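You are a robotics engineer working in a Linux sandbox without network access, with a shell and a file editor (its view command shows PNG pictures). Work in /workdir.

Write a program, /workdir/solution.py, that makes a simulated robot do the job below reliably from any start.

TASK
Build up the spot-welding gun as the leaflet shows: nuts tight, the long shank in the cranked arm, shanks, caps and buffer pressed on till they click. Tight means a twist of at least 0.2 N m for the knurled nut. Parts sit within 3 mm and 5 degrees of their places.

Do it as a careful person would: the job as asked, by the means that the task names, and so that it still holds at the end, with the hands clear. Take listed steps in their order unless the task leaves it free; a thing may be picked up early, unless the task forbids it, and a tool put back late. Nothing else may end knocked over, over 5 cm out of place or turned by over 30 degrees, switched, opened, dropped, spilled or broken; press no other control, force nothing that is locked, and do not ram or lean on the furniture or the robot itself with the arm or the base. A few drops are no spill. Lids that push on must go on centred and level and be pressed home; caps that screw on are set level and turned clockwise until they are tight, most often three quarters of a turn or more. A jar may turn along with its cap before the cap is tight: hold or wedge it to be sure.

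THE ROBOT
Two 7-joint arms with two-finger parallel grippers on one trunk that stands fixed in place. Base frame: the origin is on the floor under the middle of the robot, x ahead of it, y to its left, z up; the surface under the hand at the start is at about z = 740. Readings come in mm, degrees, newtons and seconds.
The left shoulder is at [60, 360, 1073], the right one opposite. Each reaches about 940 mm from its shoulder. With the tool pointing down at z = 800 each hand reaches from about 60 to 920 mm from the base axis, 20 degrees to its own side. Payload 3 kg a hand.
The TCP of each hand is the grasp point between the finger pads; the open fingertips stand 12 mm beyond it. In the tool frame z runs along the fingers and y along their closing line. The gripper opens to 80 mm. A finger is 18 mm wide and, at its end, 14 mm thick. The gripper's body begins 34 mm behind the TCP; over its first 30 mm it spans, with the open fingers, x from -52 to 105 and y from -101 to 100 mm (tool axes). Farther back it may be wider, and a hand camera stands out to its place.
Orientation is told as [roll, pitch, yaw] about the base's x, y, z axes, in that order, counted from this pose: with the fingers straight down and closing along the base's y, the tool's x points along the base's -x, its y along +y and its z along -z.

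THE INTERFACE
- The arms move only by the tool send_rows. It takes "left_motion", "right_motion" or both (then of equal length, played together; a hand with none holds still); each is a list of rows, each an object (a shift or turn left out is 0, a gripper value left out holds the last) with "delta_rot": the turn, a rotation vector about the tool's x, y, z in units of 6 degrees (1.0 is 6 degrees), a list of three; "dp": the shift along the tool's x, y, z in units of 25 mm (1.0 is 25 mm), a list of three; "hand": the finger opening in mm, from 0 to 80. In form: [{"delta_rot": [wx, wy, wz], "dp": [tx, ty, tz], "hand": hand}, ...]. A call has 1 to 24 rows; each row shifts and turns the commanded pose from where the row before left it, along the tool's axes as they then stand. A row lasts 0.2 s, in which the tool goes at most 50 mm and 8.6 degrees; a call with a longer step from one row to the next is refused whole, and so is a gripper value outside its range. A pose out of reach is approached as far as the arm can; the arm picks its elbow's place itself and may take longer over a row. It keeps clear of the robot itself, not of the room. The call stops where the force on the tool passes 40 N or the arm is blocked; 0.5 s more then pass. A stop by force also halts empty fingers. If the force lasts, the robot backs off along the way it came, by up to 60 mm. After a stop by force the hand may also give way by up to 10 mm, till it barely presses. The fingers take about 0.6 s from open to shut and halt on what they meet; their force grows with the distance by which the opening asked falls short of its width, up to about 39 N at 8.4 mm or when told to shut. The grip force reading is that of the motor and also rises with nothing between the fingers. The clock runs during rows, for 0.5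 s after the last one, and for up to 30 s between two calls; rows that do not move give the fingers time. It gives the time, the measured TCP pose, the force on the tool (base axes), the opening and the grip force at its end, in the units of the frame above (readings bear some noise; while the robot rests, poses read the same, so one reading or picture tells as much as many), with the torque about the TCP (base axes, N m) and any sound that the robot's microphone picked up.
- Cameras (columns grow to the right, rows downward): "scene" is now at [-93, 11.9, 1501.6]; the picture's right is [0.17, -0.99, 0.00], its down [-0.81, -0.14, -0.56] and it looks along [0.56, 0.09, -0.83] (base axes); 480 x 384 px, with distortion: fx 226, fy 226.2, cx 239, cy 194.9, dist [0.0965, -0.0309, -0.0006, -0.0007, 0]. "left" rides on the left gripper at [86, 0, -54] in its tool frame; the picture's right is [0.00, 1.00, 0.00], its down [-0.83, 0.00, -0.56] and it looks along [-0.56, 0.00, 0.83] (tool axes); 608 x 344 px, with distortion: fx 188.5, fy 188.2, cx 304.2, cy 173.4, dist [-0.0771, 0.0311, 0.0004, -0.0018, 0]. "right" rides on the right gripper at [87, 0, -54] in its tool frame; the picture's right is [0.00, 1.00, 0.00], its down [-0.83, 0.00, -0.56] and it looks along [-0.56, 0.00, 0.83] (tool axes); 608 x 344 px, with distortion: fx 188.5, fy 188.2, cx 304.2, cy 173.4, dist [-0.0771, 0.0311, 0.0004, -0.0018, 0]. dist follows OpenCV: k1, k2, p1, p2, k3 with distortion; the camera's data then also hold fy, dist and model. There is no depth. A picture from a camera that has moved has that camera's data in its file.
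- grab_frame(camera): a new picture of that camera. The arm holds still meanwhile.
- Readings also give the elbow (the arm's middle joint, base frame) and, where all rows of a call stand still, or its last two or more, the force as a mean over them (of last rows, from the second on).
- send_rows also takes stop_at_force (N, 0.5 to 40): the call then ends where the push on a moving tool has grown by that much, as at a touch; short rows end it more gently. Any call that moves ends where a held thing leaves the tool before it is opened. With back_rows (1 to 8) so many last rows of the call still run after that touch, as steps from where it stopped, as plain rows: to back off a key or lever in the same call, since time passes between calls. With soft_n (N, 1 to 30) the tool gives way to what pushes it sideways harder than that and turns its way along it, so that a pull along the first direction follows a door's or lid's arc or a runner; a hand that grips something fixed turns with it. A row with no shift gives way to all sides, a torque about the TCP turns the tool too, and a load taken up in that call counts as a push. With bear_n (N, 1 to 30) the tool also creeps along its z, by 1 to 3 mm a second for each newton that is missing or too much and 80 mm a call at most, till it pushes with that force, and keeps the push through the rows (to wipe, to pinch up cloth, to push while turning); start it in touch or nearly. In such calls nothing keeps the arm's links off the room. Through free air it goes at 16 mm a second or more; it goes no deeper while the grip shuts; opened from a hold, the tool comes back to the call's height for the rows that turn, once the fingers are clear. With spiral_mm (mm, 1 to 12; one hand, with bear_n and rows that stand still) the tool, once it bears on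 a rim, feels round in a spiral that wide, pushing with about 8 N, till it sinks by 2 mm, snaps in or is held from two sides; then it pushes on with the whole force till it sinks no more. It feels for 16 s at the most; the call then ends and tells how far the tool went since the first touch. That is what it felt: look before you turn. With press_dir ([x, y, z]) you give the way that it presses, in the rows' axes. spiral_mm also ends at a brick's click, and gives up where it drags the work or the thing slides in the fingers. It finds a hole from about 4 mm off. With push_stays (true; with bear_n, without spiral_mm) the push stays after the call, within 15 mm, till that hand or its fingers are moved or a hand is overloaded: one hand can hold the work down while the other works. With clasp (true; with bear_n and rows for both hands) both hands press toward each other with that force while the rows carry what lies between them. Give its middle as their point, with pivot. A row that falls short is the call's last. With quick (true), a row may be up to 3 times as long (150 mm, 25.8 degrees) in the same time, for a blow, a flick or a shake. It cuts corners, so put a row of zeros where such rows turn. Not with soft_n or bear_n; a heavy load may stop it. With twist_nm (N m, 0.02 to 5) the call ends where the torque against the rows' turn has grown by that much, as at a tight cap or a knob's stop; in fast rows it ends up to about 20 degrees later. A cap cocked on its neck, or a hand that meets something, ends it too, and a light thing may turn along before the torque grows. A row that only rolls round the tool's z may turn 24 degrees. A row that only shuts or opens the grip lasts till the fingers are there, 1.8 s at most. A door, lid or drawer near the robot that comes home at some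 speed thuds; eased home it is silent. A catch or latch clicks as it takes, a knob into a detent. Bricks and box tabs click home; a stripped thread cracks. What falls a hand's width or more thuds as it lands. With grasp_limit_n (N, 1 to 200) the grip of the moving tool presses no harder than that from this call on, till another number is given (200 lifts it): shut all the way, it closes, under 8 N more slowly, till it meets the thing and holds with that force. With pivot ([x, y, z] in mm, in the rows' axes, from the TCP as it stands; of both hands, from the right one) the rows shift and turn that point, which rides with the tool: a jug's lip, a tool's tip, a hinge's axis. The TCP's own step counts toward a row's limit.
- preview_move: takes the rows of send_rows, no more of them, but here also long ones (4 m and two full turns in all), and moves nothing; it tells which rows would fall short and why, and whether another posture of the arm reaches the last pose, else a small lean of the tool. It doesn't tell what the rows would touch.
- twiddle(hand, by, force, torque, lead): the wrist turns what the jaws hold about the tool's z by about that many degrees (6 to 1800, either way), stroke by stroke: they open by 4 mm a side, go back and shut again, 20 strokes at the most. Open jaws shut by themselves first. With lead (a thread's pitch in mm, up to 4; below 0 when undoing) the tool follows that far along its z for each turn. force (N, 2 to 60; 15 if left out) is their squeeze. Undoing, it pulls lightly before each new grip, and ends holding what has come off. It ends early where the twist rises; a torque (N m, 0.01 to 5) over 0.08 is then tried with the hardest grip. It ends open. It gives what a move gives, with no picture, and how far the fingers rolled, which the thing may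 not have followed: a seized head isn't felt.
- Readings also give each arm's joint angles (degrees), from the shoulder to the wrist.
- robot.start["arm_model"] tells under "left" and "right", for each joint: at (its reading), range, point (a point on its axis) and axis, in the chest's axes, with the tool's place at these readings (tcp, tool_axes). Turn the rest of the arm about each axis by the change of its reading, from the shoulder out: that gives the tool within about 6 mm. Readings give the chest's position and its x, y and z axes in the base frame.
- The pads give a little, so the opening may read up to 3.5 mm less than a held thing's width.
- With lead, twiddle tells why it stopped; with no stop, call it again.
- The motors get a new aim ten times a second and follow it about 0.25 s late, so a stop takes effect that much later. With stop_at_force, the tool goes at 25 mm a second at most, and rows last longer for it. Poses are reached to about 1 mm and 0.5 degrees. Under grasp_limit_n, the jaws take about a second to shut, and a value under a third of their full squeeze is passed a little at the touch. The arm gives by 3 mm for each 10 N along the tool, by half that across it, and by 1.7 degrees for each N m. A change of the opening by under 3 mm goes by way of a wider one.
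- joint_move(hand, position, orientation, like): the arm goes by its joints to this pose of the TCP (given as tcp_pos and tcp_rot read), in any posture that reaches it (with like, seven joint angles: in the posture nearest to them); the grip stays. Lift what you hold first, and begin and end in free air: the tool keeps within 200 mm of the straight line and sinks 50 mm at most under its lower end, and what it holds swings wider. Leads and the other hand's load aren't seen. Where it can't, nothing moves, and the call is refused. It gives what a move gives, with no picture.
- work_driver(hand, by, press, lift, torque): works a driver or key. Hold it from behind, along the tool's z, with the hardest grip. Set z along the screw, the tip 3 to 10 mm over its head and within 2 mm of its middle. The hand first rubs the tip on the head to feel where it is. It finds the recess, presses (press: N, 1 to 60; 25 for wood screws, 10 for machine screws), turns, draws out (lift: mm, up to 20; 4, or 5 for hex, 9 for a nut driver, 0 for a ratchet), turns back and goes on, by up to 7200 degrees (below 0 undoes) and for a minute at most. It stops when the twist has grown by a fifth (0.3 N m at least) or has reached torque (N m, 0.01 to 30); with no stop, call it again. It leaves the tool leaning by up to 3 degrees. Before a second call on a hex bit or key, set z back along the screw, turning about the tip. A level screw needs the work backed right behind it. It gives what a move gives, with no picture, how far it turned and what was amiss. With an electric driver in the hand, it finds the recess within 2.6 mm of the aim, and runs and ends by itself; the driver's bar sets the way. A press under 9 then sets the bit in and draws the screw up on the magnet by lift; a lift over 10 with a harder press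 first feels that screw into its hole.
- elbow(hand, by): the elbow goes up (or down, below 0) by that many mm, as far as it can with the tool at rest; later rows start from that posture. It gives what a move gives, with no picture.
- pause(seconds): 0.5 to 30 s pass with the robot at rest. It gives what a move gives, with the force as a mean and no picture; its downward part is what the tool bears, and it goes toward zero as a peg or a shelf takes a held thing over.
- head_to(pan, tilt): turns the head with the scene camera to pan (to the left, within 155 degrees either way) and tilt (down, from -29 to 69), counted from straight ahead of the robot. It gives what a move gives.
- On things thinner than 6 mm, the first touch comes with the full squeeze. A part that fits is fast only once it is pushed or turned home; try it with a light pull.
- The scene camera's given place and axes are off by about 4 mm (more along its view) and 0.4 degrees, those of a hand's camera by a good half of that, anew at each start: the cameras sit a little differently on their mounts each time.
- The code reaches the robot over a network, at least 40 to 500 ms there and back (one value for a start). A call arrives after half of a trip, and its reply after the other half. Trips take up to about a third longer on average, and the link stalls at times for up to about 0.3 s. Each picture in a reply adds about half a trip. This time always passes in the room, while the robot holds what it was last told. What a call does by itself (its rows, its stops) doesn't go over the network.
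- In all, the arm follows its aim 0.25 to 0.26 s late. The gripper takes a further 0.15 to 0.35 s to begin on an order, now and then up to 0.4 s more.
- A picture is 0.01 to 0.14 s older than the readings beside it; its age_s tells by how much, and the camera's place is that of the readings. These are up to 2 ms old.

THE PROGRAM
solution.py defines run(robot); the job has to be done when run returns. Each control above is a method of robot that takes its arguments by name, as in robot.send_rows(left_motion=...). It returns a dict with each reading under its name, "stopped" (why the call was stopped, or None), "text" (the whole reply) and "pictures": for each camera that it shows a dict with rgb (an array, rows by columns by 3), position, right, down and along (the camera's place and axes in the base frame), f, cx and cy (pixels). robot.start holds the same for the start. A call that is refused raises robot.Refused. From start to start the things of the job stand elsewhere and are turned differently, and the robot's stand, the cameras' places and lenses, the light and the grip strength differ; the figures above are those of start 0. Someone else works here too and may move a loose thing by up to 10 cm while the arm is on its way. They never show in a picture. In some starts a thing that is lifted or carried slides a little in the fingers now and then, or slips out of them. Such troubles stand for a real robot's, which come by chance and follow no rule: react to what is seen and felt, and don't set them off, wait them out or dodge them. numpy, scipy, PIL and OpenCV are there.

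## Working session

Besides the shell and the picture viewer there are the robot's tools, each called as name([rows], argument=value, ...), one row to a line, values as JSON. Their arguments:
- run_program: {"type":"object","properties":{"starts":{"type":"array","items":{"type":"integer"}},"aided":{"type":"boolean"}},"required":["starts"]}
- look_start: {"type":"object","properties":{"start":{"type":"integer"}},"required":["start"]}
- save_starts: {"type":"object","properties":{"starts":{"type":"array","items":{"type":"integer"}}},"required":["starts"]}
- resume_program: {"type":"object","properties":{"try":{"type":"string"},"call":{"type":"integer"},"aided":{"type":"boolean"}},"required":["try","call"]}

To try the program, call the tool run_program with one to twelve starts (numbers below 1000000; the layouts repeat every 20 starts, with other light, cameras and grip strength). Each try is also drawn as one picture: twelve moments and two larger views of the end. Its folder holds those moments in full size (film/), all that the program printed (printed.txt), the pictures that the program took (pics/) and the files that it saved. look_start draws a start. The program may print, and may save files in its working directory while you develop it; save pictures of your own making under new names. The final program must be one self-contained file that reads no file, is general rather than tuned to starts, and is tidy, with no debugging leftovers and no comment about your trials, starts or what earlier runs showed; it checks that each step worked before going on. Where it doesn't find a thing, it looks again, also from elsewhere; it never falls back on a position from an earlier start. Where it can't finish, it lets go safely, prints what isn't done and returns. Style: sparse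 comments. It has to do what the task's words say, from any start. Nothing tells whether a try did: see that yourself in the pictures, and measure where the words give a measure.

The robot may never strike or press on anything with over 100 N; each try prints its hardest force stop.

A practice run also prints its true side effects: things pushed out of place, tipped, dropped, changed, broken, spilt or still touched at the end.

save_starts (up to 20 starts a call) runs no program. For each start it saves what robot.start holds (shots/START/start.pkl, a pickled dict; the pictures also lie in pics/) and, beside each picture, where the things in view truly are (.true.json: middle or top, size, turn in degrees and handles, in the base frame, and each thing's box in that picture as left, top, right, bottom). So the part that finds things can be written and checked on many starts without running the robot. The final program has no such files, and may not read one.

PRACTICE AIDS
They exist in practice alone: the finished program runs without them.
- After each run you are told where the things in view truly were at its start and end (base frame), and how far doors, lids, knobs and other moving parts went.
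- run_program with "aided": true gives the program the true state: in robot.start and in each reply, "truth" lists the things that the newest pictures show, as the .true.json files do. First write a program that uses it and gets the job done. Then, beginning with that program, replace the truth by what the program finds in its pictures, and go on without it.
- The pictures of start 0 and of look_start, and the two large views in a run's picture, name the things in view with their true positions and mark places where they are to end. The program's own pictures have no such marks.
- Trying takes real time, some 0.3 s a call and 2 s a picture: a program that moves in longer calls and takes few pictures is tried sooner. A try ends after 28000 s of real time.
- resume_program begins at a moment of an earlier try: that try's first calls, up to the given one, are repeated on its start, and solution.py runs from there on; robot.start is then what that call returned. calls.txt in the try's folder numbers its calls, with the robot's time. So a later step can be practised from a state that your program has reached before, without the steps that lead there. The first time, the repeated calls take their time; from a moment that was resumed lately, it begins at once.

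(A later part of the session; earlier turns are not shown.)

```bash
cd /workdir && cat src/g_find.py src/h_parts.py src/k_steps.py
```

```text
# ---------------------------------------------------------------- finding things

HUES = {'red': (0, 13), 'copper': (37, 13), 'brass': (76, 13), 'green': (137, 22)}


def ramp(v, low, high):
    return np.clip((v - low) / (high - low), 0, 1)


def bench_colour(views):
    P = level_grid(300, 850, -450, 700, BENCH_LEVEL, 10).reshape(-1, 3)
    colours = np.vstack([v.sample(v.project(P[v.sees(P)])) for v in views if v.sees(P).any()])
    blueness = np.log(colours[:, 2] + 4) - np.log(colours[:, 0] + 4)
    return np.median(colours[blueness > np.percentile(blueness, 60)], 0)


def paint_maps(view, paints):
    """How well each pixel matches each paint, with the bench's blue as the white balance."""
    r, g, b = np.log((view.img + 4) / (view.balance + 4).astype(np.float32)).transpose(2, 0, 1)
    light, u, v = (r + g + b) / 3, r - g - 0.14, g - b - 0.135
    strength, hue = ramp(np.hypot(u, v), 0.12, 0.26), np.degrees(np.arctan2(v, u))
    blue = ramp(-(u + v) * 0.707, 0.05, 0.13) * (1 - ramp(np.abs(u - v), 0.12, 0.25))
    neutral = (1 - blue) * (1 - strength)
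    maps = {'bench': blue, 'steel': neutral, 'grey': neutral, 'black': neutral * ramp(-light, -0.1, 0.15),
            'white': neutral * ramp(light, 0.3, 0.6), 'silver': neutral * ramp(light, -0.1, 0.3)}
    if 'grey' in paints and view.expected is not None:
        shaded = ramp(cv2.dilate(light, np.ones((31, 31))) - light, 0.2, 0.45)
        maps['grey'] = neutral * np.where(view.expected == PAINTS.index('bench'), 1, shaded)
    for paint in set(paints) & set(HUES):
        maps[paint] = strength * np.exp(-0.5 * (wrap(hue - HUES[paint][0]) / HUES[paint][1]) ** 4)
    return np.dstack([maps[paint] for paint in paints]).astype(np.float32)


def probe_search(views, probes, poses):
    """The pose at which groups of points (paint, weight, points) fall best on their paints."""
    total = np.zeros(len(poses))
    for view in views:
        maps = paint_maps(view, [paint for paint, _, _ in probes])
        placed = inv(view.T) @ poses
        for k, (_, weight, P) in enumerate(probes):
            uv = view.pixels((P @ placed[:, :3, :3].transpose(0, 2, 1) + placed[:, None, :3, 3]).astype(np.float32))
            total += weight * np.where(view.holds(uv), view.sample(uv, maps[..., k].copy()), 0.3).mean(1)
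    return poses[total.argmax()]


def pose_grid(centre, reach, step, turns):
    offsets = level_grid(-reach[0], reach[0], -reach[1], reach[1], 0, step).reshape(-1, 3)
    poses = np.repeat([centre @ turn(Z, a) for a in turns], len(offsets), 0)
    poses[:, :3, 3] += np.tile(offsets, (len(turns), 1))
    return poses


def rim(x0, x1, y0, y1, z=0, spacing=25):
    return outline_mark([(x0, y0, z), (x1, y0, z), (x1, y1, z), (x0, y1, z)], spacing)[0]


def leaflet_points(u, t):
    return np.array([(a, 162 * b, 263 * b) for a in u for b in t])


GUN_PROBES = [('steel', 1, rim(-138, 160, -114, 79, 9)), ('bench', 1, rim(-156, 180, -133, 98)),
              ('copper', 0.4, np.array([(x, -100, 35) for x in range(-30, 75, 12)] + [(x, -54, 55) for x in (32, 55, 75)]))]
TRAY_PROBES = [('white', 1, rim(-88, 88, -87, 87, 8)), ('white', -1, rim(-104, 104, -103, 103, 4)),
               ('copper', 0.3, np.array([(x, y, 16) for x in CRADLES for y in (-65, -57)]))]
LEAFLET_PROBES = [('white', 1, np.vstack([leaflet_points(range(-200, 201, 25), [0.02]),
                                          leaflet_points((-205, 205), np.arange(0.05, 1, 0.1))])),
                  ('white', -1, np.vstack([leaflet_points(range(-200, 201, 25), [-0.04]),
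                                           leaflet_points((-224, 224), np.arange(0.05, 1, 0.1))]))]


def coarse_pose(views, probes, guess, reach, turns):
    T = probe_search(views, probes, pose_grid(guess, reach, 12, range(-turns, turns + 1, 6)))
    return probe_search(views, probes, pose_grid(T, (12, 12), 3, np.arange(-6, 6.1, 1.5)))


def find_fixtures(views):
    gun = coarse_pose(views, GUN_PROBES, at(620, 100, BENCH_LEVEL, -90), (300, 300), 24)
    tray = coarse_pose(views, TRAY_PROBES, gun @ shift(330, 0, 0), (200, 180), 30)
    leaflet = coarse_pose(views, LEAFLET_PROBES, gun @ shift(-40, 160, 0), (90, 200), 24)
    return gun, tray, leaflet


def calibrate(views, gun, tray, reaches=(8, 6, 4, 3, 2)):
    """Fits the camera's seat on the hand together with the poses of gun and tray."""
    def poses(x):
        return twist(x[:6]), gun @ at(*x[6:10]), tray @ at(x[10], x[11], x[8], x[12])

    def scene(x):
        mount, gun, tray = poses(x)
        return [(v, v.given @ mount, shape, T) for v in views for shape, T in ((GUN, gun), (TRAY, tray))]

    mount, gun, tray = poses(align(scene, (2, 2, 3, 0.2, 0.2, 0.2, 9, 9, 0.3, 3, 9, 9, 3), reaches))
    for view in views:
        view.T = view.given @ mount
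    return mount, gun, tray


def closer_pose(views, probes, T):
    return probe_search(views, probes, pose_grid(T, (28, 28), 4, range(-6, 7, 2)))


def best_of_neighbours(views, shape, T):
    """Guards against a fit that has caught on edges which run beside the right ones."""
    poses = [fit(views, shape, T @ shift(x, y, 0), (3, 3, 0, 0, 0, 1), (3, 2, 1.5)) for x in (-5, 0, 5) for y in (-5, 0, 5)]
    return max(poses, key=lambda T: edge_score(views, shape, T)[0])


# The paints in front of which each paint does not show.
HIDDEN_BY = {'copper': ['copper'], 'brass': ['brass'], 'red': ['red'], 'green': ['green'], 'black': ['black', 'grey'],
             'grey': ['grey', 'black', 'silver', 'steel'], 'silver': ['grey', 'silver', 'steel', 'white']}
BORES = {'sleeve': 6, 'washer': 6, 'large bush': 6, 'small bush': 4.2, 'nut': 4.2}
CELL = 4


def paints_of(shape):
    return sorted({s.paint for s in shape.solids} & set(HIDDEN_BY))


def evidence(view, paints):
    """For each paint and pixel: whether it shows, and whether it could be told from the known things there."""
    telling = [~np.isin(view.expected, [PAINTS.index(p) for p in HIDDEN_BY[paint] + [None]]) for paint in paints]
    telling = np.dstack([cv2.erode(t.astype(np.float32), np.ones((5, 5))) for t in telling])
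    return paint_maps(view, paints), telling


def bench_outline(views):
    """The bench top, as a solid over all the ground that the pictures show in its colour."""
    P = level_grid(100, 1200, -800, 1000, BENCH_LEVEL, 8)
    votes = np.zeros(P.shape[:2], np.float32)
    for view in views:
        ok = view.sees(P.reshape(-1, 3)).reshape(votes.shape) & (norm(P - view.eye) < 600)
        votes[ok] += view.sample(view.project(P[ok]), paint_maps(view, ['bench'])[..., 0]) - 0.5
    solid = cv2.morphologyEx((votes > 0.2).astype(np.uint8), cv2.MORPH_OPEN, np.ones((4, 4)))
    _, labels, stats, _ = cv2.connectedComponentsWithStats(solid)
    return Solid(prism(P[np.isin(labels, np.flatnonzero(stats[1:, 4] > 400) + 1)][:, :2], 0, 2000), edges=False)


class Volume:
    """Cells of the space over the bench, each with the pictures' agreement that a paint is there."""

    def __init__(self, views, paints, outline, centre, reach, height):
        low = np.maximum(centre - reach, outline.points.min(0))
        high = np.minimum(centre + reach, outline.points.max(0))
        ground = level_grid(low[0], high[0], low[1], high[1], BENCH_LEVEL + CELL / 2, CELL)
        self.size = (*ground.shape[:2], height // CELL)
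        self.P = (ground[:, :, None] + CELL * np.outer(range(self.size[2]), Z)).reshape(-1, 3).astype(np.float32)
        over_bench = np.repeat(outline.distance(ground) < 0, self.size[2])
        doubt, weight = np.zeros((2, len(paints), len(self.P)), np.float32)
        for view in views:
            index = np.flatnonzero(over_bench & (norm(self.P - view.eye.astype(np.float32)) < 400))
            uv, distance = view.project(self.P[index]), norm(self.P[index] - view.eye)
            ok = view.holds(uv) & (distance < view.sample(uv, view.depth) + 2)
            index, uv, nearness = index[ok], uv[ok], (200 / distance[ok]) ** 2
            shows, telling = evidence(view, paints)
            for k in range(len(paints)):
                w = view.sample(uv, telling[..., k].copy()) * nearness
                doubt[k, index] += w * (1 - view.sample(uv, shows[..., k].copy()))
                weight[k, index] += w
        self.cells = dict(zip(paints, np.exp(-3 * doubt / (weight + 1e-3)) * weight / (weight + 0.1)))

    def remove(self, part):
        ground = self.P[::self.size[2]] * (1, 1, 0)
        distance = np.min([part.shape.distance(apply(inv(part.pose), ground + z * Z)) for z in (part.floor + 4, part.centre[2])], 0)
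        for cells in self.cells.values():
            cells[np.repeat(distance < 7, self.size[2])] = 0

    def matches(self, name, rotation):
        """The scores and places at which the part, so turned, fills cells of its paints and has none around it."""
        groups = template(name, rotation)
        paint, inside, _ = groups[0]
        anchor = inside[norm(inside - inside.mean(0)).argmin()]
        strides = np.array([self.size[1] * self.size[2], self.size[2], 1])
        index = np.flatnonzero(self.cells[paint] > 0.4)
        level = index % self.size[2] - anchor[2]
        ok = (level >= 0) & (level + max(g[1][:, 2].max() for g in groups) < self.size[2])
        index, score = index[ok], -0.01 * level[ok]
        for paint, inside, around in groups:
            for probes, weight in ((inside, 1), (around, -1)):
                score += weight / len(groups) * self.cells[paint].take(index[:, None] + (probes - anchor) @ strides, mode='clip').mean(1)
        return score, self.P[index] - CELL * (anchor + Z / 2)


def standing(name, rotation):
    """The part's pose, so turned, with its middle over the origin and its lowest point at zero."""
    shape, T = SHAPES[name], turn(Z, rotation[1]) @ turn(X, rotation[0])
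    return shift(*-apply(T, shape.centre)[:2], -apply(T, shape.points)[:, 2].min()) @ T


@functools.cache
def template(name, rotation):
    shape, T = SHAPES[name], standing(name, rotation)
    corners = apply(T, shape.points) / CELL
    low, high = np.floor(corners.min(0) - (2, 2, 0)).astype(int), np.ceil(corners.max(0) + (3, 3, 0)).astype(int)
    cells = np.indices(high - low).reshape(3, -1).T + low
    P = apply(inv(T), (cells + Z / 2) * CELL)
    distances = np.array([s.distance(P) for s in shape.solids])
    groups = []
    for paint in paints_of(shape):
        own = distances[[s.paint == paint for s in shape.solids]].min(0)
        inside = cells[(own < 0.5) & (norm(P[:, :2]) >= BORES.get(name, 0))]
        around = cells[(own < 8) & (distances.min(0) > 3.5) & (cells[:, 2] >= inside[:, 2].min()) & (cells[:, 2] <= inside[:, 2].max())]
        groups.append((paint, *(np.random.default_rng(0).permutation(c)[:70] for c in (inside, around))))
    return groups


def rotations(name):
    if name not in ROUND:
        return [(0, yaw) for yaw in range(0, 180 if name in TWO_WAY else 360, 5)]
    return [(tilt, yaw) for tilt in RESTS.get(name, (0,)) for yaw in (range(0, 360, 20) if tilt % 180 else (0,))]


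def candidates(volume, name, count):
    """The likeliest poses of a part: for each of a few places, the best of each way to lie there."""
    found = []
    for rotation in rotations(name):
        score, places = volume.matches(name, rotation)
        for _ in range(count):
            if len(score) and score.max() > 0.15:
                k = score.argmax()
                found.append((score[k], rotation, places[k]))
                score[norm((places - places[k])[:, :2]) < 18] = 0
    found.sort(key=lambda f: -f[0])
    for _ in range(count):
        here = [f for f in found if norm((f[2] - found[0][2])[:2]) < 18]
        found = found and [f for f in found if norm((f[2] - found[0][2])[:2]) >= 18]
        taken = []
        for score, (tilt, yaw), place in here:
            alike = [y for t, y in taken if t == tilt]
            if score > here[0][0] - 0.3 and len(alike) < 2 and all(abs(wrap(y - yaw)) > 70 for y in alike):
                taken.append((tilt, yaw))
                yield shift(place) @ standing(name, (tilt, yaw))


def rested(shape, T, things):
    """The pose brought onto each surface under the part that is near enough to bear it."""
    floor, under = apply(T, shape.points)[:, 2].min(), apply(T, shape.centre)
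    levels = set()
    for other, pose in things:
        for solid in other.solids:
            top = apply(pose, solid.points)[:, 2].max()
            if abs(top - floor) < 10 and solid.distance(apply(inv(pose), [(*under[:2], top - 0.5)]))[0] < 0:
                levels.add(round(top, 1))
    levels = levels or [BENCH_LEVEL if floor < BENCH_LEVEL + 10 else floor]
    return [shift(0, 0, level - floor) @ T for level in levels]


def nearest_views(views, point, count):
    seeing = [v for v in views if v.sees((point + 10 * unit(v.eye - point))[None], border=8)[0]]
    return sorted(seeing, key=lambda v: norm(v.eye - point))[:count]


def paint_score(views, shape, T):
    """The share of the part's outline with its paint on the inside, less that with the paint outside too."""
    paints, total, count = paints_of(shape), 6.0, 12.0
    for view in views:
        uv = [view.project(apply(T, s.points)) for s in shape.solids]
        low = np.clip(np.vstack(uv).min(0).astype(int) - 8, 0, view.size)
        high = np.clip(np.vstack(uv).max(0).astype(int) + 9, 0, view.size)
        if (high - low).min() < 8:
            continue
        window = view.window(low, high)
        shows, telling = evidence(window, paints)
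        in_sight = window.depth > norm(apply(T, shape.centre) - view.eye) - shape.radius / 3
        masks = np.zeros((len(uv), *in_sight.shape), np.uint8)
        for mask, points in zip(masks, uv):
            cv2.fillConvexPoly(mask, cv2.convexHull(((points - low) * 8).astype(np.int32)), 1, shift=3)
        whole = cv2.dilate(masks.max(0), np.ones((3, 3)))
        for k, paint in enumerate(paints):
            own = masks[[s.paint == paint for s in shape.solids]].max(0)
            inside = cv2.erode(own, np.ones((3, 3))) * telling[..., k] * in_sight
            outside = cv2.dilate(own, np.ones((11, 11))) * (1 - whole) * telling[..., k] * in_sight
            total += (inside * shows[..., k]).sum()
            count += inside.sum() + (outside * shows[..., k]).sum()
    return total / count


def match(views, shape, T):
    return np.sqrt(edge_score(views, shape, T)[0]) * paint_score(views, shape, T)


def refined(views, name, T, doubt):
    """The pose that fits the pictures best near T, and how well it fits."""
    shape = SHAPES[name]
    upright = name in ROUND and abs(T[2, 2]) > 0.95
    spread = (doubt, doubt, 0.3, 0, 0, 0 if upright else doubt * 90 / shape.radius)
    T = fit(views, shape, T, spread, (5, 3, 2, 1.5) if doubt > 2 else (2.5, 1.5, 1.5))
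    return T, match(views, shape, T)


def sightings(volume, views, things, name, count):
    found = []
    for T in [T for guess in candidates(volume, name, count) for T in rested(SHAPES[name], guess, things)]:
        near = nearest_views(views, apply(T, SHAPES[name].centre), 4)
        if near:
            part = Part(name, T)
            part.pose, quality = refined(near, name, T, 3)
            found.append((quality + 0.05 * (T[2, 2] > 0.99), part))
    return found


def identify(bench, views, names, centre, reach, height=48, sure=0):
    """Looks for the named parts among what the bench's known things do not explain; the surest go first."""
    for view in views:
        view.expect(bench.things())
    paints = sorted({paint for name in names for paint in paints_of(SHAPES[name])})
    volume = Volume(views, paints, bench.outline, centre, reach, height)
    names, parts = list(names), []
    for least, large in ((0.5, True), (0.7, False), (0.6, False), (0.52, False), (0.42, True), (0.45, False)):
        found = [f for name in set(names) if (name not in ROUND) == large and least >= sure
                 for f in sightings(volume, views, bench.things(), name, 1 if large else names.count(name) + 2)]
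        for quality, part in sorted(found, key=lambda f: -f[0]):
            if quality > least and part.name in names and not any(part.overlaps(other) for other in parts):
                part.pose = refined(nearest_views(views, part.centre, 7), part.name, part.pose, 3)[0]
                parts.append(part)
                names.remove(part.name)
                volume.remove(part)
    return parts


# ---------------------------------------------------------------- the leaflet's steps

# The part, what it sits on, its pose there, how far it slides on, and how it is made fast.
Step = collections.namedtuple('Step', 'name host seat slide fixing', defaults=[None])
FIXED_SOCKET = shift(-167, -3.3, 10) @ turn(X, -90)
MOVING_SOCKET = shift(-173, 39.3, 10) @ turn(X, 90)
STEPS = [
    Step('straight arm', 'gun', at(-6, -100, 35), 46),
    Step('clamp plate', 'gun', at(-6, -100, 55), 26),
    Step('nut', 'gun', at(-6, -100, 65), 16, 'screw'),
    Step('buffer', 'gun', at(*PEG, 34.5), 13, 'click'),
    Step('washer', 'gun', at(0, 0, 30), 56),
    Step('sleeve', 'gun', at(64, 0, 30), 56),
    Step('cranked arm', 'gun', at(0, 0, 35), 51),
    Step('large bush', 'gun', at(0, 0, 35), 51),
    Step('small bush', 'cranked arm', at(*LINK, 10), 10),
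    Step('pin', 'cranked arm', at(*LINK, -4), 28),
    Step('side plate', 'gun', at(32, 0, 60), 26),
    Step('nut', 'gun', at(0, 0, 70), 16, 'screw'),
    Step('nut', 'gun', at(64, 0, 70), 16, 'screw'),
    Step('shunt', 'cranked arm', at(38, -54, 20), 20),
    Step('nut', 'gun', at(38, -54, 59.2), 16, 'screw'),
    Step('nut', 'cranked arm', at(*CRANK_STUD, 24.2), 16, 'screw'),
    Step('short shank', 'straight arm', FIXED_SOCKET, 15.3, 'click'),
    Step('long shank', 'cranked arm', MOVING_SOCKET, 15.3, 'click'),
    Step('cap', 'straight arm', FIXED_SOCKET @ shift(0, 0, 29.9), 7.5, 'click'),
    Step('cap', 'cranked arm', MOVING_SOCKET @ shift(0, 0, 43.9), 7.5, 'click'),
]
KIT = [step.name for step in STEPS]


def choose(bench, arms, parts, target):
    """What to do next to bring one of the parts to the target: ('fit' or 'relay', grip), ('drag', part, ...) or None."""
    best = np.inf, None
    for part in sorted(parts, key=lambda p: -p.pose[2, 2] * 500 + norm(p.centre - target[:3, 3])):
        cost, grip = plan_direct(bench, arms, part, target, best[0] - 0.5)
        if grip:
            best = cost, ('fit', grip)
    for part in parts:
        if best[0] > 9:
            cost, grip = plan_relay(bench, arms, part, target)
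            best = min(best, (cost + 4, ('relay', grip)), key=lambda o: o[0])
        if best[0] > 9 and (part.lying or part.name not in ROUND) and grip_cost(bench, arms, part) > 6:
            cost, *drag = plan_drag(bench, arms, part, target)
            best = min(best, (cost + 6 + 9 * part.lying, ('drag', part, *drag)), key=lambda o: o[0])
    return best
```

```bash
cd /workdir && cat src/m_job.py src/n_hands.py
```

```text
# ---------------------------------------------------------------- getting about and keeping track

# Points of the gun frame to look at: x, y, z, the camera's distance and its swing round the point.
CALIBRATION_LOOKS = {
    'left': [(-20, -40, 35, 250, 0), (-20, -60, 35, 165, 60), (20, -20, 35, 190, -65), (-60, 0, 35, 175, 170)],
    'right': [(120, -40, 35, 250, 0), (60, -70, 35, 170, -55), (180, 0, 35, 200, 70), (300, 0, 35, 170, -170)],
}
SURVEY_LOOKS = {
    'left': [(-230, 90, 0, 230, 0), (-450, 80, 0, 240, 0), (-470, -150, 0, 240, 0), (-250, -150, 0, 230, 0), (-40, -210, 0, 230, 0)],
    'right': [(240, 150, 0, 220, 0), (450, 130, 0, 230, 0), (480, -80, 0, 230, 0), (330, -60, 0, 190, 0), (430, -270, 0, 230, 0),
              (260, -230, 0, 220, 0), (100, -190, 0, 220, 0)],
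}


class Unfinished(Exception):
    pass


class Station:
    """The two arms, and what they have seen of the bench."""

    def __init__(self, robot):
        self.robot = robot
        self.arms = [Arm(robot, 'left'), Arm(robot, 'right')]
        self.bench = None

    def park(self, arm):
        goal = tool_pose((310, 540 * arm.side, 1040), -10 * arm.side)
        if not arm.parked:
            path = route(self.bench, arm, goal, arm.gap) if self.bench else eased(arm.arc(arm.aim, goal), 42)
            arm.parked = arm.send(path)

    def travel(self, arm, goal, gap=None):
        """Takes the arm to the goal, with the other out of the way. Without a gap the fingers stay as they are."""
        self.park(self.arms[arm is self.arms[0]])
        arm.parked = False
        for _ in range(2):
            path = route(self.bench, arm, goal, max(arm.gap, gap or 0))
            rising = len(list(itertools.takewhile(lambda T: norm((T - arm.aim)[:2, 3]) < 0.1 < (T - arm.aim)[2, 3], path)))
            arrived = arm.send(path[:rising]) and self.raise_elbow(arm) and arm.send(path[rising:], gap)
            if arrived and norm((arm.pose - goal)[:3, 3]) < 8:
                return True
            if arm.load and arm.gap < arm.load.width - 5:
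                return False
            arm.aim = arm.pose if not arrived else arm.aim
        arm.mishaps.append(goal)
        return False

    def raise_elbow(self, arm):
        if abs(arm.joints[2]) > 45:
            aim = arm.aim
            arm.call('elbow', by=300)
            arm.aim = aim
        return True

    def look_at(self, arm, point, distance, swing=0):
        pose = vantage(self.bench, arm, point, distance, swing)[1]
        return [arm.look()] if pose is not None and self.travel(arm, pose, 80) else []

    def tour(self, arm, looks, extra_swing=0):
        return [view for *point, distance, swing in looks
                for view in self.look_at(arm, apply(self.bench.gun, point), distance, swing + extra_swing)]

    def look_round(self, point, distance, swings):
        arm = min(self.arms, key=lambda a: vantage(self.bench, a, point, distance)[0] + a.parked / 2 + norm(point - a.shoulder) / 300)
        return [view for swing in swings for view in self.look_at(arm, point, distance, swing)]

    def survey(self):
        for arm in self.arms:
            self.park(arm)
        scene = View(self.robot.grab_frame(camera='scene')['pictures']['scene'])
        scene.balance = bench_colour([scene])
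        self.bench = Bench(*find_fixtures([scene]))
        bench, views = self.bench, []
        for arm in self.arms[::-1]:
            own = self.tour(arm, CALIBRATION_LOOKS[arm.name] + SURVEY_LOOKS[arm.name])
            arm.balance = bench_colour(own)
            for view in own:
                view.balance = arm.balance
            if not views:
                bench.gun, bench.tray = closer_pose(own, GUN_PROBES, bench.gun), closer_pose(own, TRAY_PROBES, bench.tray)
            _, gun, tray = calibrate(own, bench.gun, bench.tray)
            arm.mount, gun, tray = calibrate(own, best_of_neighbours(own[:4], GUN, gun), tray, (4, 3, 2, 1.5, 1.5))
            if views:
                arm.rebase(bench.gun[:3, 3] - gun[:3, 3], own)
            else:
                bench.gun, bench.tray = gun, tray
            views += own
        bench.leaflet = fit(views, LEAFLET, closer_pose(views, LEAFLET_PROBES, bench.leaflet), (9, 9, 0, 0, 0, 3), (8, 5, 3, 2),
                            [(GUN, bench.gun)])
        bench.outline = bench_outline(views)
        bench.parts = identify(bench, views, KIT, bench.gun[:3, 3], 800)

    def missing(self):
        return list((collections.Counter(KIT) - collections.Counter(p.name for p in self.bench.parts)).elements())

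    def review(self, views, centre, reach, sure):
        """Forgets the loose parts that are no longer where they were, and looks for all that are missing."""
        bench = self.bench
        loose, bench.parts = bench.loose(), [p for p in bench.parts if p.step]
        for view in views:
            view.expect(bench.things())
        for part in loose:
            near = [v for v in nearest_views(views, part.centre, 3) if norm(v.eye - part.centre) < 280]
            if len(near) < 2 or refined(near, part.name, part.pose, 3)[1] > 0.3:
                bench.parts.append(part)
        if self.missing():
            for part in identify(bench, views, self.missing(), centre, reach, 112, sure):
                part.just_found = True
                bench.parts.append(part)

    def search(self, name, point):
        """Looks for a missing part round the point, then ever wider."""
        count = self.missing().count(name)
        views = self.look_round(point, 170, (0, 75, -75))
        self.review(views, point, 130, 0.5)
        if self.missing().count(name) == count:
            for angle in range(0, 360, 72):
                views += self.look_round(point + 110 * across(angle), 190, (angle / 2 - 72,))
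            self.review(views, point, 240, 0.5)
        for swing in (0, 70):
            if self.missing().count(name) == count:
                for arm in self.arms:
                    views += self.tour(arm, SURVEY_LOOKS[arm.name] + CALIBRATION_LOOKS[arm.name][1:], swing)
                self.review(views, self.bench.gun[:3, 3], 800, 0)

    def find_again(self, part):
        self.bench.parts.remove(part)
        self.search(part.name, np.r_[part.centre[:2], min(part.centre[2], BENCH_LEVEL + 35)])

    def glance(self, arm, without=None):
        return arm.look().expect(self.bench.things(without))

    def register(self, view, step):
        """Corrects the arm's readings by how the gun looks from here, and measures what the step's part sits on."""
        bench = self.bench
        view.expect(bench.things())
        gun = fit([view], GUN, bench.gun, (1, 1, 0.5, 0, 0, 0), (3, 2, 1.5, 1.5))
        view.arm.rebase(bench.gun[:3, 3] - gun[:3, 3], [view])
        if step.host != 'gun':
            host = bench.fitted(step.host)
            view.expect(bench.things(host))
            bench.move_host(host, fit([view], host.shape, host.pose, (0.5, 0.5, 0, 0, 0, 1.5), (5, 3, 2, 1.5), about=host.pose))


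# ---------------------------------------------------------------- taking, sliding and setting down

HOVER = 45


def gone_by(part, pose):
    return norm(apply(pose, part.shape.centre) - part.centre)


def approach(station, arm, part, tool, gap):
    """Goes over a loose part and looks at it. Gives the tool's pose as corrected by the look, or None."""
    if not station.travel(arm, shift(0, 0, HOVER) @ tool, gap):
        return None
    pose, quality = refined([station.glance(arm, part)], part.name, part.pose, 3)
    trusted, part.just_found = part.just_found, False
    if quality > 0.4 and gone_by(part, pose) < 5:
        tool, part.pose = pose @ inv(part.pose) @ tool, pose
    elif not trusted:
        return station.find_again(part)
    return tool


def take(station, grip):
    arm, part = grip.arm, grip.part
    tool = approach(station, arm, part, grip.tool, grip.opening)
    if tool is None:
        return False
    over = shift(0, 0, 18) @ tool
    if arm.feel(over[:3, 3] - arm.aim[:3, 3], 6, 5) < 3 and arm.line(over):
        arm.settle(over, 0.7)
        if arm.feel(-18 * Z, 6) < 3:
            arm.grip(0)
            if -4.5 < arm.gap - grip.width < 3:
                view = station.glance(arm, part)
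                pose = view.tool @ grip.held
                pose[2, 3] += part.centre[2] - apply(pose, part.shape.centre)[2]
                seen, grip.quality = refined([view], part.name, pose, 2)
                part.pose = seen if grip.quality > 0.25 else pose
                grip.held, arm.load = inv(view.tool) @ part.pose, grip
                return True
            arm.grip(grip.opening)
    arm.mishaps.append(tool)
    arm.nudge(HOVER * Z)
    station.find_again(part)
    return False


def let_go(arm, room=7):
    grip, arm.load = arm.load, None
    grip.part.pose = arm.pose @ grip.held
    arm.grip(grip.width + room)
    arm.nudge(35 * Z)


def still_held(station, arm):
    """If the part has slipped out of the fingers, looks for it below."""
    if arm.gap > arm.load.width - 5:
        return True
    part, arm.load = arm.load.part, None
    part.pose = arm.pose @ shift(-part.shape.centre)
    station.find_again(part)
    return False


def check_hold(station, view, grip):
    """Measures how the part sits in the fingers now, and tells whether that is sure."""
    part = grip.part
    view.expect(station.bench.things(part))
    part.pose = view.tool @ grip.held
    pose, quality = refined([view], part.name, part.pose, 1)
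    if gone_by(part, pose) > 1.2 or quality < 0.8 * grip.quality:
        pinch, options = view.tool @ shift(0, 0, 7), []
        for slide, tip in itertools.product((0, 3, 6, 10), (0, 12, -12)):
            guess = shift(0, 0, -slide) @ pinch @ turn(Y, tip) @ inv(pinch) @ part.pose
            guess = fit([view], part.shape, guess, (1, 0.5, 2.5, 0.5, 5, 0.5), (5, 3, 2, 1.5), about=pinch)
            options.append((match([view], part.shape, guess) - slide / 200 - abs(tip) / 200, guess))
        best = max(options, key=lambda o: o[0])
        if best[0] > quality + 0.05:
            quality, pose = best
    if quality < 0.35 * grip.quality:
        return False
    part.pose, grip.held = pose, inv(view.tool) @ pose
    return True


def set_down(station, arm, target):
    """Puts the held part on a free spot, the right way up if it can, and looks how it came to lie."""
    grip, bench = arm.load, station.bench
    part = grip.part
    cost, pose, rest = best_set_down(bench, station.arms, grip, grip.held, target,
                                     lambda: min(onward_cost(bench, station.arms, part, target), 40))
    if pose is None:
        pose = rest = anywhere(bench, station.arms, grip)
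    arrived = station.travel(arm, shift(0, 0, 22) @ pose @ inv(grip.held))
    if still_held(station, arm):
        arm.feel(-25 * Z if arrived else (BENCH_LEVEL - arm.pose[2, 3]) * Z, 3, 2)
        let_go(arm, 12)
        station.find_again(part)


def drag(station, part, arm, tool, move):
    tool = approach(station, arm, part, tool, 2)
    if tool is not None:
        arm.line(shift(0, 0, 15) @ tool)
        if abs(arm.feel(-21 * Z, 4) - 6) < 4.5:
            arm.nudge(move[:3, 3], step=8, bear_n=6, press_dir=(-arm.aim[2, :3]).tolist())
            part.pose = move @ part.pose
        else:
            arm.mishaps.append(tool)
        arm.nudge(HOVER * Z)
        station.find_again(part)
```

```bash
cd /workdir && cat src/p_fit.py hook.py dev.py
```

```text
# ---------------------------------------------------------------- fitting the parts

PITCH = 1.25
THREAD = 7.6
RUN_IN = 9


def bring(station, arm, step):
    """Carries the held part to just before its seat. Gives its pose when seated and how far over that to let go."""
    grip, bench = arm.load, station.bench
    for _ in range(3):
        target = bench.seat(step)
        _, pose, drop = best_way_in(grip, grip.held, target, bench.obstacles(target[:3, 3], 330, grip.part))
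        if pose is None:
            break
        spin, entry = inv(target) @ pose, shift(0, 0, step.slide + RUN_IN)
        planned = pose @ entry @ inv(grip.held)
        if not station.travel(arm, shift(0, 0, 15) @ planned):
            break
        view = arm.look()
        grip.part.pose = view.tool @ grip.held
        station.register(view, step)
        if not check_hold(station, view, grip):
            arm.mishaps.append(pose @ inv(grip.held))
            break
        pose = bench.seat(step) @ spin
        before = pose @ entry @ inv(grip.held)
        if norm(rotvec(inv(planned) @ before)) < 4:
            arm.line(shift(0, 0, 12) @ before)
            if arm.feel(-12 * Z) > 2:
                break
            arm.settle(before, 0.8, grip.held[:3, 3], pose[:3, 2])
            return pose, drop
    return None, 0


def push_on(arm, step, pose, drop):
    """Slides the held part onto its seat, feeling round where it sticks, and tells whether it got there."""
    axis, held, click = pose[:3, 2], arm.load.held, step.fixing == 'click'
    home = THREAD if step.fixing == 'screw' else drop
    goal = pose @ shift(0, 0, home - (0 if drop else 3)) @ inv(held)

    def left():
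        return (arm.pose @ held - pose)[:3, 3] @ axis - home

    def done(within):
        return 'snap' in arm.sounds if click else left() < within

    arm.sounds = ''
    if step.name in ROUND:
        arm.steer(goal, held[:3, 3], axis, 5, 2)
    else:
        # A long part tips in the fingers when it is forced, so it is tried lightly at several spots.
        for offset in [0 * X] + [1.1 * across(angle) for angle in (0, 180, 90, 270, 45, 225, 135, 315)]:
            arm.steer(shift(offset) @ goal, held[:3, 3], axis, 2.5)
            if done(5):
                break
            arm.nudge(4 * axis)
    if not click and not done(2.5):
        arm.feel(-(left() + 2) * axis, 10, 2)
    for width in (3, 3, 5):
        if done(4.5) or left() < -8:
            break
        arm.send([arm.aim] * 3, bear_n=25 if click else 8, spiral_mm=width, press_dir=(-axis @ arm.aim[:3, :3]).tolist())
        if click and not done(0) and left() < 4:
            arm.feel(-12 * axis, 32, 1.5)
    return done(4.5) and left() > -8 and norm(sideways((arm.pose @ held - pose)[:3, 3], axis)) < 4.5


def line_up_link(bench, arm, pose):
    """With the small bush in the link hole, swings the cranked arm till the hole is over the cylinder's eye."""
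    crank = bench.fitted('cranked arm')
    pivot = crank.pose[:3, 3]
    swing = turned_about(np.eye(4), pivot, Z, wrap(heading(apply(bench.gun, (*LINK, 0)) - pivot) - heading(pose[:3, 3] - pivot)))
    if norm(rotvec(swing)) < 0.8:
        return pose
    arm.settle(shift((swing @ pose - pose)[:3, 3]) @ arm.pose, 0.6)
    bench.move_host(crank, swing @ crank.pose)
    return swing @ pose


def height_seen(views, part, seated, slide):
    """How far up its axis from the seat the pictures show the part, and how well it fits there."""
    options = []
    for height in np.arange(0, slide + 4, 4):
        pose = fit(views, part.shape, seated @ shift(0, 0, height), (0.3, 0.3, 2, 0, 0, 0), (3, 2, 1.5), about=seated)
        options.append((match(views, part.shape, pose) + 0.05 * (height == 0), (inv(seated) @ pose)[2, 3]))
    return max(options)[::-1]


def inspect(station, arm, part, step, seated, expected=0):
    """Checks that the part is on its seat; if not, it counts as loose again."""
    views = [station.glance(arm, part)]
    height, quality = height_seen(views, part, seated, step.slide)
    if abs(height - expected) > 2.5 or quality < 0.3:
        more = station.look_round(apply(seated, part.shape.centre), 130, (60, -60))
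        views += [view.expect(station.bench.things(part)) for view in more]
        height, quality = height_seen(views, part, seated, step.slide)
    part.pose = seated @ shift(0, 0, height)
    if quality < 0.2:
        station.find_again(part)
    return quality >= 0.2 and abs(height - expected) <= 3


def widest_sweep(arm, around, top):
    """The tool's place for turning a nut with this top, and the yaws between which the open fingers have room."""
    yaws = arm.polar(shift(top))[1] - 45 * arm.side + np.arange(-140, 141, 5)
    best = None, [0]
    for bite in (9, 6.5, 4.5, 3.5):
        place = top + (12 - bite) * Z
        free = [around.clearance(hand_bulk(34), tool_pose(place, yaw)) > 1.3 and arm.strain(tool_pose(place, yaw)) < 1 for yaw in yaws]
        sweep = max(([yaws[i] for i in group] for ok, group in itertools.groupby(range(len(yaws)), free.__getitem__) if ok),
                    key=len, default=[])
        if len(sweep) > 1.5 * len(best[1]):
            best = place, sweep
    return best[0], best[1][-1], best[1][0]


def roll_to(arm, yaw, pace=23, **options):
    start, angle = arm.aim, arm.polar(arm.aim)[2] - yaw
    count = int(abs(angle) / pace) + 1
    return arm.send([start @ turn(Z, angle * (i + 1) / count) for i in range(count)], **options)


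def tighten(station, nut, step):
    """Runs the nut down its stud stroke by stroke, and pulls it up with the full grip. Gives the arm that did it."""
    bench = station.bench

    def top(turned):
        return apply(bench.seat(step), (0, 0, 14.6 + max(THREAD - turned / 360 * PITCH, 0)))

    around = bench.obstacles(top(0), 300, nut)
    arm = min(station.arms, key=lambda a: effort(a, tool_pose(top(2000), a.polar(shift(top(0)))[1])) + a.parked / 2)
    turned, twist_wanted = 0, 0.28
    there = stiff = tight = False
    for _ in range(40):
        place, start, end = widest_sweep(arm, around, top(turned + 280))
        if place is None:
            break
        if not there or not end - 3 < arm.polar(arm.aim)[2] < start + 3:
            if not station.travel(arm, tool_pose(place + 22 * Z, start), 34):
                break
            station.register(arm.look(), step)
            place[:2], there = top(0)[:2], True
            arm.feel(place + Z - arm.aim[:3, 3])
            arm.settle(tool_pose(place + Z, start), 0.6)
        else:
            roll_to(arm, start)
            arm.line(tool_pose(place + Z, start))
        arm.send([arm.aim, shift(-Z) @ arm.aim], 0 if stiff else 19)
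        if abs(arm.gap - 24.3) > 2.7:
            break
        if stiff:
            tight, stiff = not roll_to(arm, max(end, start - 46), 2, twist_nm=twist_wanted), False
            twist_wanted = max(twist_wanted - 0.035, 0.21)
        else:
            stiff = not roll_to(arm, end, twist_nm=0.15)
            twist_wanted = twist_wanted if stiff else 0.28
        turned += start - arm.polar(arm.pose)[2]
        arm.send([arm.aim], 34)
        if tight:
            break
    arm.grip(34)
    arm.nudge(35 * Z)
    return arm if tight else None


def fit_part(station, arm, step):
    part, bench = arm.load.part, station.bench
    for _ in range(2):
        pose, drop = bring(station, arm, step)
        if pose is None or push_on(arm, step, pose, drop):
            break
        failed, pose = pose, None
        arm.feel(max(step.slide + RUN_IN - (inv(failed) @ arm.pose @ arm.load.held)[2, 3], 1) * failed[:3, 2], 15)
        arm.mishaps.append(failed @ inv(arm.load.held))
        if arm.gap < arm.load.width - 5:
            break
    if pose is None:
        if still_held(station, arm):
            set_down(station, arm, bench.seat(step))
        return False
    if step.name == 'small bush':
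        pose = line_up_link(bench, arm, pose)
    let_go(arm)
    if step.fixing == 'screw':
        arm = tighten(station, part, step)
        if arm is None:
            station.find_again(part)
            return False
    if not inspect(station, arm, part, step, pose):
        return False
    part.step, part.pose = step, pose if part.name in TWO_WAY else bench.seat(step)
    return True


def build(station, step):
    bench = station.bench
    for _ in range(10):
        target = bench.seat(step)
        if not bench.loose(step.name):
            station.search(step.name, bench.tray[:3, 3])
        if not bench.loose(step.name):
            raise Unfinished(f'the {step.name} is nowhere to be seen')
        cost, action = choose(bench, station.arms, bench.loose(step.name), target)
        if cost == np.inf:
            raise Unfinished(f'the hands cannot get at the {step.name}')
        if action[0] == 'drag':
            drag(station, *action[1:])
        elif take(station, action[1]):
            if action[0] == 'relay':
                set_down(station, action[1].arm, target)
            elif fit_part(station, action[1].arm, step):
                return
    raise Unfinished(f'the {step.name} would not go on')


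def run(robot):
    station, to_do = Station(robot), list(STEPS)
    try:
        station.survey()
        while to_do:
            build(station, to_do[0])
            to_do.pop(0)
    except (Unfinished, robot.Refused) as trouble:
        print(f'Stopped: {trouble}. Not fitted: {", ".join(step.name for step in to_do)}.')
    for arm in station.arms:
        if arm.load:
            arm.feel((BENCH_LEVEL - arm.pose[2, 3]) * Z, 3)
            let_go(arm)
        station.park(arm)

import pickle,time,traceback,sys
np.set_printoptions(precision=1,suppress=True,linewidth=170)
LOG=open('log.txt','w'); T0=time.time(); SP=[None]; ITEMS={}; QUIET=[0]
def log(*a): print(*a,file=LOG,flush=True)
def r1(v): return str(np.round(np.asarray(v,float),1).tolist()).replace(', ',' ')
class Spy:
    def __init__(s,r): s.r=r; s.start=r.start; s.Refused=r.Refused; s.n=0; s.pics=0; s.clock=0; SP[0]=s
    def __getattr__(s,name):
        def f(**k):
            o=getattr(s.r,name)(**k); s.n+=1
            if name!='grab_frame':
                h=k.get('hand') or ('left' if 'left_motion' in k else 'right'); s.clock=o['clock']
                extra={a:str(b)[:200] for a,b in o.items() if not a.startswith(('left','right','chest','head','text','pictures','clock','stops so','truth','stopped in','arm_model')) and b}
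                extra.update({a:str(b)[:200] for a,b in o.items() if a.startswith(('the left','the right')) and b})
                log(f"    [{s.n}] {h[0]} {name if name!='send_rows' else len(k[h+'_motion'])} {({a:b for a,b in k.items() if 'motion' not in a and a not in('hand','press_dir')}) or ''} t{o['clock']} {o[h+'_tcp_pos']} r{o[h+'_tcp_rot']} F{o[h+'_force']} M{o[h+'_moment']} gap {o[h+'_finger_gap']} gf {o[h+'_gripper_force']} q{[round(q) for q in o[h+'_joint angles']]} {extra or ''}".replace(', ',' '))
            else: s.last=o['pictures'][k['camera']]; s.truth=o.get('truth') or []; s.truth=s.truth.get('things',[]) if isinstance(s.truth,dict) else s.truth
            if name=='grab_frame' and k['camera']=='scene': pickle.dump(s.last,open(f'scene{s.n}.pkl','wb'))
            return o
        return f
_look=Arm.look
def look(self):
    v=_look(self); r=self.robot; r.pics+=1; v.number=r.pics; log(f'    [{r.n}] pic {r.pics} {self.name}')
    pic=dict(r.last); pic['rgb']=cv2.imencode('.jpg',np.asarray(pic['rgb'],np.uint8),[1,97,cv2.IMWRITE_JPEG_SAMPLING_FACTOR,cv2.IMWRITE_JPEG_SAMPLING_FACTOR_444])[1]
    b=ST[0].bench
    pickle.dump(dict(truth=r.truth,pic=pic,arm=self.name,tool=v.tool,gap=self.gap,mount=self.mount,bias=self.bias.copy(),balance=self.balance,bench=state(ST[0]) if b.outline else None),open(f'p{r.pics:03d}.pkl','wb'))
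    return v
Arm.look=look
ST=[None]
def state(st): return dict(gun=st.bench.gun,tray=st.bench.tray,leaflet=st.bench.leaflet,outline=st.bench.outline.points,parts=[(p.name,p.pose,0,p.step is not None) for p in st.bench.parts],arms={a.name:(a.mount,a.bias,a.balance) for a in st.arms},load={a.name:(a.load.part.name,a.load.held) for a in st.arms if a.load})
def wrap_(owner,name,before=None,after=None,quiet=False):
    f=getattr(owner,name) if owner else globals()[name]
    def g(*a,**k):
        c=before(*a,**k) if before else None
        QUIET[0]+=quiet
        try: o=f(*a,**k)
        finally: QUIET[0]-=quiet
        if after: after(o,c,*a,**k)
        return o
    if owner: setattr(owner,name,g)
    else: globals()[name]=g
def desc(g): return '%s%d/%d y%d'%(g.arm.name[0].upper(),np.degrees(np.arcsin(g.tool[2,0])),np.degrees(np.arcsin(g.tool[2,1])),heading(g.tool[:3,1])-90)
def tru(name,T):
    c=apply(T,SHAPES[name].centre); w=name.split()
    ts=[t for t in getattr(SP[0],'truth',[]) if 'centre' in t and all(x in t['name'].split() for x in w)]
    if not ts: return ''
    t=min(ts,key=lambda t:norm(t['centre']-c)); return ' <T%s t%d%s>'%(r1(t['centre']-c),t.get('tilt',0),'' if name in ROUND else ' y%.0f'%wrap(t['yaw']-heading(T[:3,0]),180))
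def pd(p): return '%s %s t%d'%(p.name,r1(p.centre),angle_between(p.pose[:3,2],Z))+tru(p.name,p.pose)
def keep(views,name,T):
    for v in views: ITEMS.setdefault(v.number,[]).append((name,T,v.T))
    pickle.dump(ITEMS,open('items.pkl','wb'))
def _sv(o,c,st): pickle.dump(state(st),open('survey.pkl','wb')); log('SURVEY gun',r1(st.bench.gun[:3,3]),'missing',st.missing(),'cpu',round(time.process_time()))
wrap_(Station,'survey',lambda st:ST.__setitem__(0,st),_sv,True)
wrap_(None,'build',lambda st,s:log(f'STEP {[x is s for x in STEPS].index(True)} {s.name} t{SP[0].clock} pic{SP[0].pics}'))
wrap_(None,'choose',lambda *a:time.process_time(),lambda o,c,*a:log(' choose %.1f'%o[0],o[1] and o[1][0],o[1] and (desc(o[1][1])+' '+pd(o[1][1].part) if o[1][0]!='drag' else r1(o[1][4][:2,3])),'%.0fs'%(time.process_time()-c)))
def _rf(o,c,views,name,T,doubt):
    if not QUIET[0]: keep(views,name,o[0]); log('  %s p%d q%.2f off'%(sys._getframe(2).f_code.co_name,views[0].number,o[1]),r1(apply(o[0],SHAPES[name].centre)-apply(T,SHAPES[name].centre)),'%.1f'%rotvec(o[0]@inv(T))[2],tru(name,o[0]))
wrap_(None,'refined',None,_rf)
wrap_(Station,'review',lambda st,*a:list(st.bench.parts),lambda o,c,st,views,*a:log(' !review',len(views),'last p%d'%views[-1].number,'forgot',[pd(p) for p in c if p not in st.bench.parts],'found',[pd(p) for p in st.bench.parts if p not in c],'missing',st.missing()),True)
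wrap_(Station,'search',lambda st,n,p:log(' !search',n,r1(p)))
wrap_(Station,'travel',None,lambda o,c,st,a,g,*x:o or log(' !travel failed',a.name,r1(g[:3,3]),r1(a.pose[:3,3]),a.reply['stopped']))
def _rg(o,c,st,v,s):
    hp=st.bench.gun if s.host=='gun' else st.bench.fitted(s.host).pose; h=inv(st.bench.gun)@hp
    if s.host!='gun': keep([v],s.host,hp)
    log('  register p%d'%v.number,r1(v.arm.bias-c),'' if s.host=='gun' else 'host %s %.1f'%(r1(h[:3,3]),heading(h[:3,0])))
wrap_(Station,'register',lambda st,v,s:v.arm.bias,_rg)
def _ch(o,c,st,v,g):
    d=inv(c)@g.held; keep([v],g.part.name,v.tool@g.held); m=norm(apply(g.held,g.part.shape.centre)-apply(c,g.part.shape.centre))
    if not o or m>1.2: log(' !hold',o,r1(apply(g.held,g.part.shape.centre)-apply(c,g.part.shape.centre)),r1(rotvec(g.held@inv(c))),tru(g.part.name,v.tool@g.held))
wrap_(None,'check_hold',lambda st,v,g:g.held,_ch)
wrap_(None,'take',None,lambda o,c,st,g:log('  take gap %.1f/%.1f'%(g.arm.gap,g.width)) if o else log(' !take failed'))
wrap_(None,'bring',None,lambda o,c,st,a,s:o[0] is None and log(' !bring failed gap',a.gap))
def _po(o,c,a,s,pose,drop):
    e=(a.pose@a.load.held-pose)[:3,3]@ST[0].bench.gun[:3,:3]
    log('  push' if o else ' !push failed','calls',SP[0].n-c,'at',r1(e),'drop',drop,'pecks',len(PECK),'spirals',SPI[0],a.sounds,'pitch %.0f'%angle_between(a.pose[:3,2],-Z)); SPI[0]=0; PECK.clear()
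SPI=[0]; PECK=[]
wrap_(Arm,'send',lambda a,p,g=None,**k:SPI.__setitem__(0,SPI[0]+('spiral_mm' in k)))
wrap_(None,'push_on',lambda *a:SP[0].n,_po)
def _hs(o,c,views,part,seated,slide): keep(views,part.name,seated@shift(0,0,o[0])); log('  seen' if len(views)==1 else ' !seen',[v.number for v in views],'h%.1f q%.2f'%o,tru(part.name,seated))
wrap_(None,'height_seen',None,_hs)
TURN=[]
def _rt(o,c,a,yaw,pace=23,**k):
    if k: TURN.append('%d%s'%(c-a.polar(a.pose)[2],('' if o else '*')+('' if pace>3 else '#%.2f'%a.reply[a.name+'_moment'][2])))
wrap_(None,'roll_to',lambda a,*x,**k:a.polar(a.aim)[2],_rt)
wrap_(None,'tighten',lambda *a:TURN.clear(),lambda o,c,*a:log('  tighten' if o else ' !tighten failed',o and o.name,sum(int(t.split('*')[0].split('#')[0]) for t in TURN),' '.join(TURN[-4:]),len(TURN)))
wrap_(Arm,'steer',None,lambda o,c,*a:PECK.append(1))
wrap_(None,'set_down',lambda *a:log(' !set_down'))
_run=run
def run(robot):
    r=Spy(robot)
    try: _run(r)
    except Exception: log(traceback.format_exc()); print(traceback.format_exc()[-600:])
    log(*s)
import glob as _g,pickle,json,sys,time
for _f in sorted(_g.glob('/workdir/src/[a-y]_*.py')): exec(compile(open(_f).read(),_f,'exec'))
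from tl import load,save,sheet,zoom,gam,pk,grid
np.set_printoptions(precision=2,suppress=True,linewidth=170)
def overlay(view,items,s=4,box=None,others=(),g=0.7,pad=14):
    pts=[]
    for shape,T in items:
        idx=seen_edges(view,shape,T,others,5000); pts.append(view.project(apply(T,shape.P[idx])))
    allp=np.vstack(pts)
    if box is None:
        if not len(allp): return np.zeros((10,10,3),np.uint8)
        box=np.r_[np.maximum(allp.min(0)-pad,0),np.minimum(allp.max(0)+pad,view.size)].astype(int)
    im=gam(zoom(np.clip(view.img,0,255).astype(np.uint8),s,list(box)),g)
    for k,uv in enumerate(pts):
        for p in (uv-box[:2]+.5)*s-.5: cv2.circle(im,(int(p[0]*8),int(p[1]*8)),8,[(0,255,0),(0,255,255),(255,0,255),(255,255,0)][k%4],-1,cv2.LINE_AA,3)
    return im
def lastrun(): return sorted(_g.glob('/workdir/runs/0*'))[-1].split('/')[-1]
def kept(run,i):
    tag,d,gap,items=pk(run,i); v=View.__new__(View); v.__dict__.update(d); v.img=v.img.astype(np.float32)
    v.masks=[(hand_shape(round(gap)+1),v.tool)]; return tag,v,items
def show(run,ids=None,cols=4,s=3,box=(224,130,384,290),name='v/a.png'):
    ids=ids or range(1,1+len(_g.glob(f'/workdir/runs/{run}/p[0-9]*.pkl'))); ims=[];lab=[]
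    for i in ids:
        tag,v,items=kept(run,i); ims.append(overlay(v,[(SHAPES[n],T) for n,T in items],s,np.array(box))); lab.append(f'{i} {tag}')
    sheet(ims,cols,name,lab)
class FakeArm:
    def __init__(s,n): s.name=n; s.mount=np.eye(4); s.bias=np.zeros(3); s.balance=None
def rec(run,i,raw=False):
    d=pickle.load(open(f'/workdir/runs/{run}/p{i:03d}.pkl','rb')); pic=dict(d['pic']); pic['rgb']=cv2.imdecode(pic['rgb'],1)
    pic['position']=np.array(pic['position'])+d['bias']
    v=View(pic,d['mount']); v.tool=d['tool']; v.gap=d['gap']; v.masks=[(hand_shape(round(d['gap'])+1),v.tool)]; v.hand=d['arm']; v.balance=d['balance']; v.number=i
    return v
def npics(run): return len(_g.glob(f'/workdir/runs/{run}/p[0-9]*.pkl'))
def restore(run,i):
    "the bench as the program knew it at picture i (0: after the survey)"
    d=pickle.load(open(f'/workdir/runs/{run}/survey.pkl','rb')) if not i else pickle.load(open(f'/workdir/runs/{run}/p{i:03d}.pkl','rb'))['bench']
    b=Bench(d['gun'],d['tray'],d['leaflet']); b.outline=Solid(d['outline'],edges=False); b.parts=[]; b.load=d.get('load')
    for n,T,_,f in d['parts']:
        p=Part(n,T); b.parts.append(p)
        if f: p.step=min((s for s in STEPS if s.name==n),key=lambda s:norm((b.gun@({'gun':np.eye(4),'straight arm':STEPS[0].seat,'cranked arm':STEPS[6].seat}[s.host])@s.seat-T)[:3,3]))
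    return b
def shots(run,ids,s=3,cols=4,box=None,name='v/a.png',g=0.7,size=(160,140),plain=False):
    "crops with the poses that the program fitted"
    I=pickle.load(open(f'/workdir/runs/{run}/items.pkl','rb')); ims=[]
    for i in ids:
        v=rec(run,i); it=I.get(i,[])[-2:]
        if it: v.T=it[-1][2]
        c=v.project(apply(it[-1][1],SHAPES[it[-1][0]].centre)) if it else v.size/2
        lo=np.clip(c-np.array(size)/2,0,v.size-size).astype(int); bx=np.array(box) if box else np.r_[lo,lo+size]
        ims.append(overlay(v,[(SHAPES[n],T) for n,T,_ in it],s,bx,g=g) if it and not plain else gam(zoom(np.clip(v.img,0,255).astype(np.uint8),s,list(bx)),g))
    sheet(ims,cols,name,[str(i) for i in ids])
```

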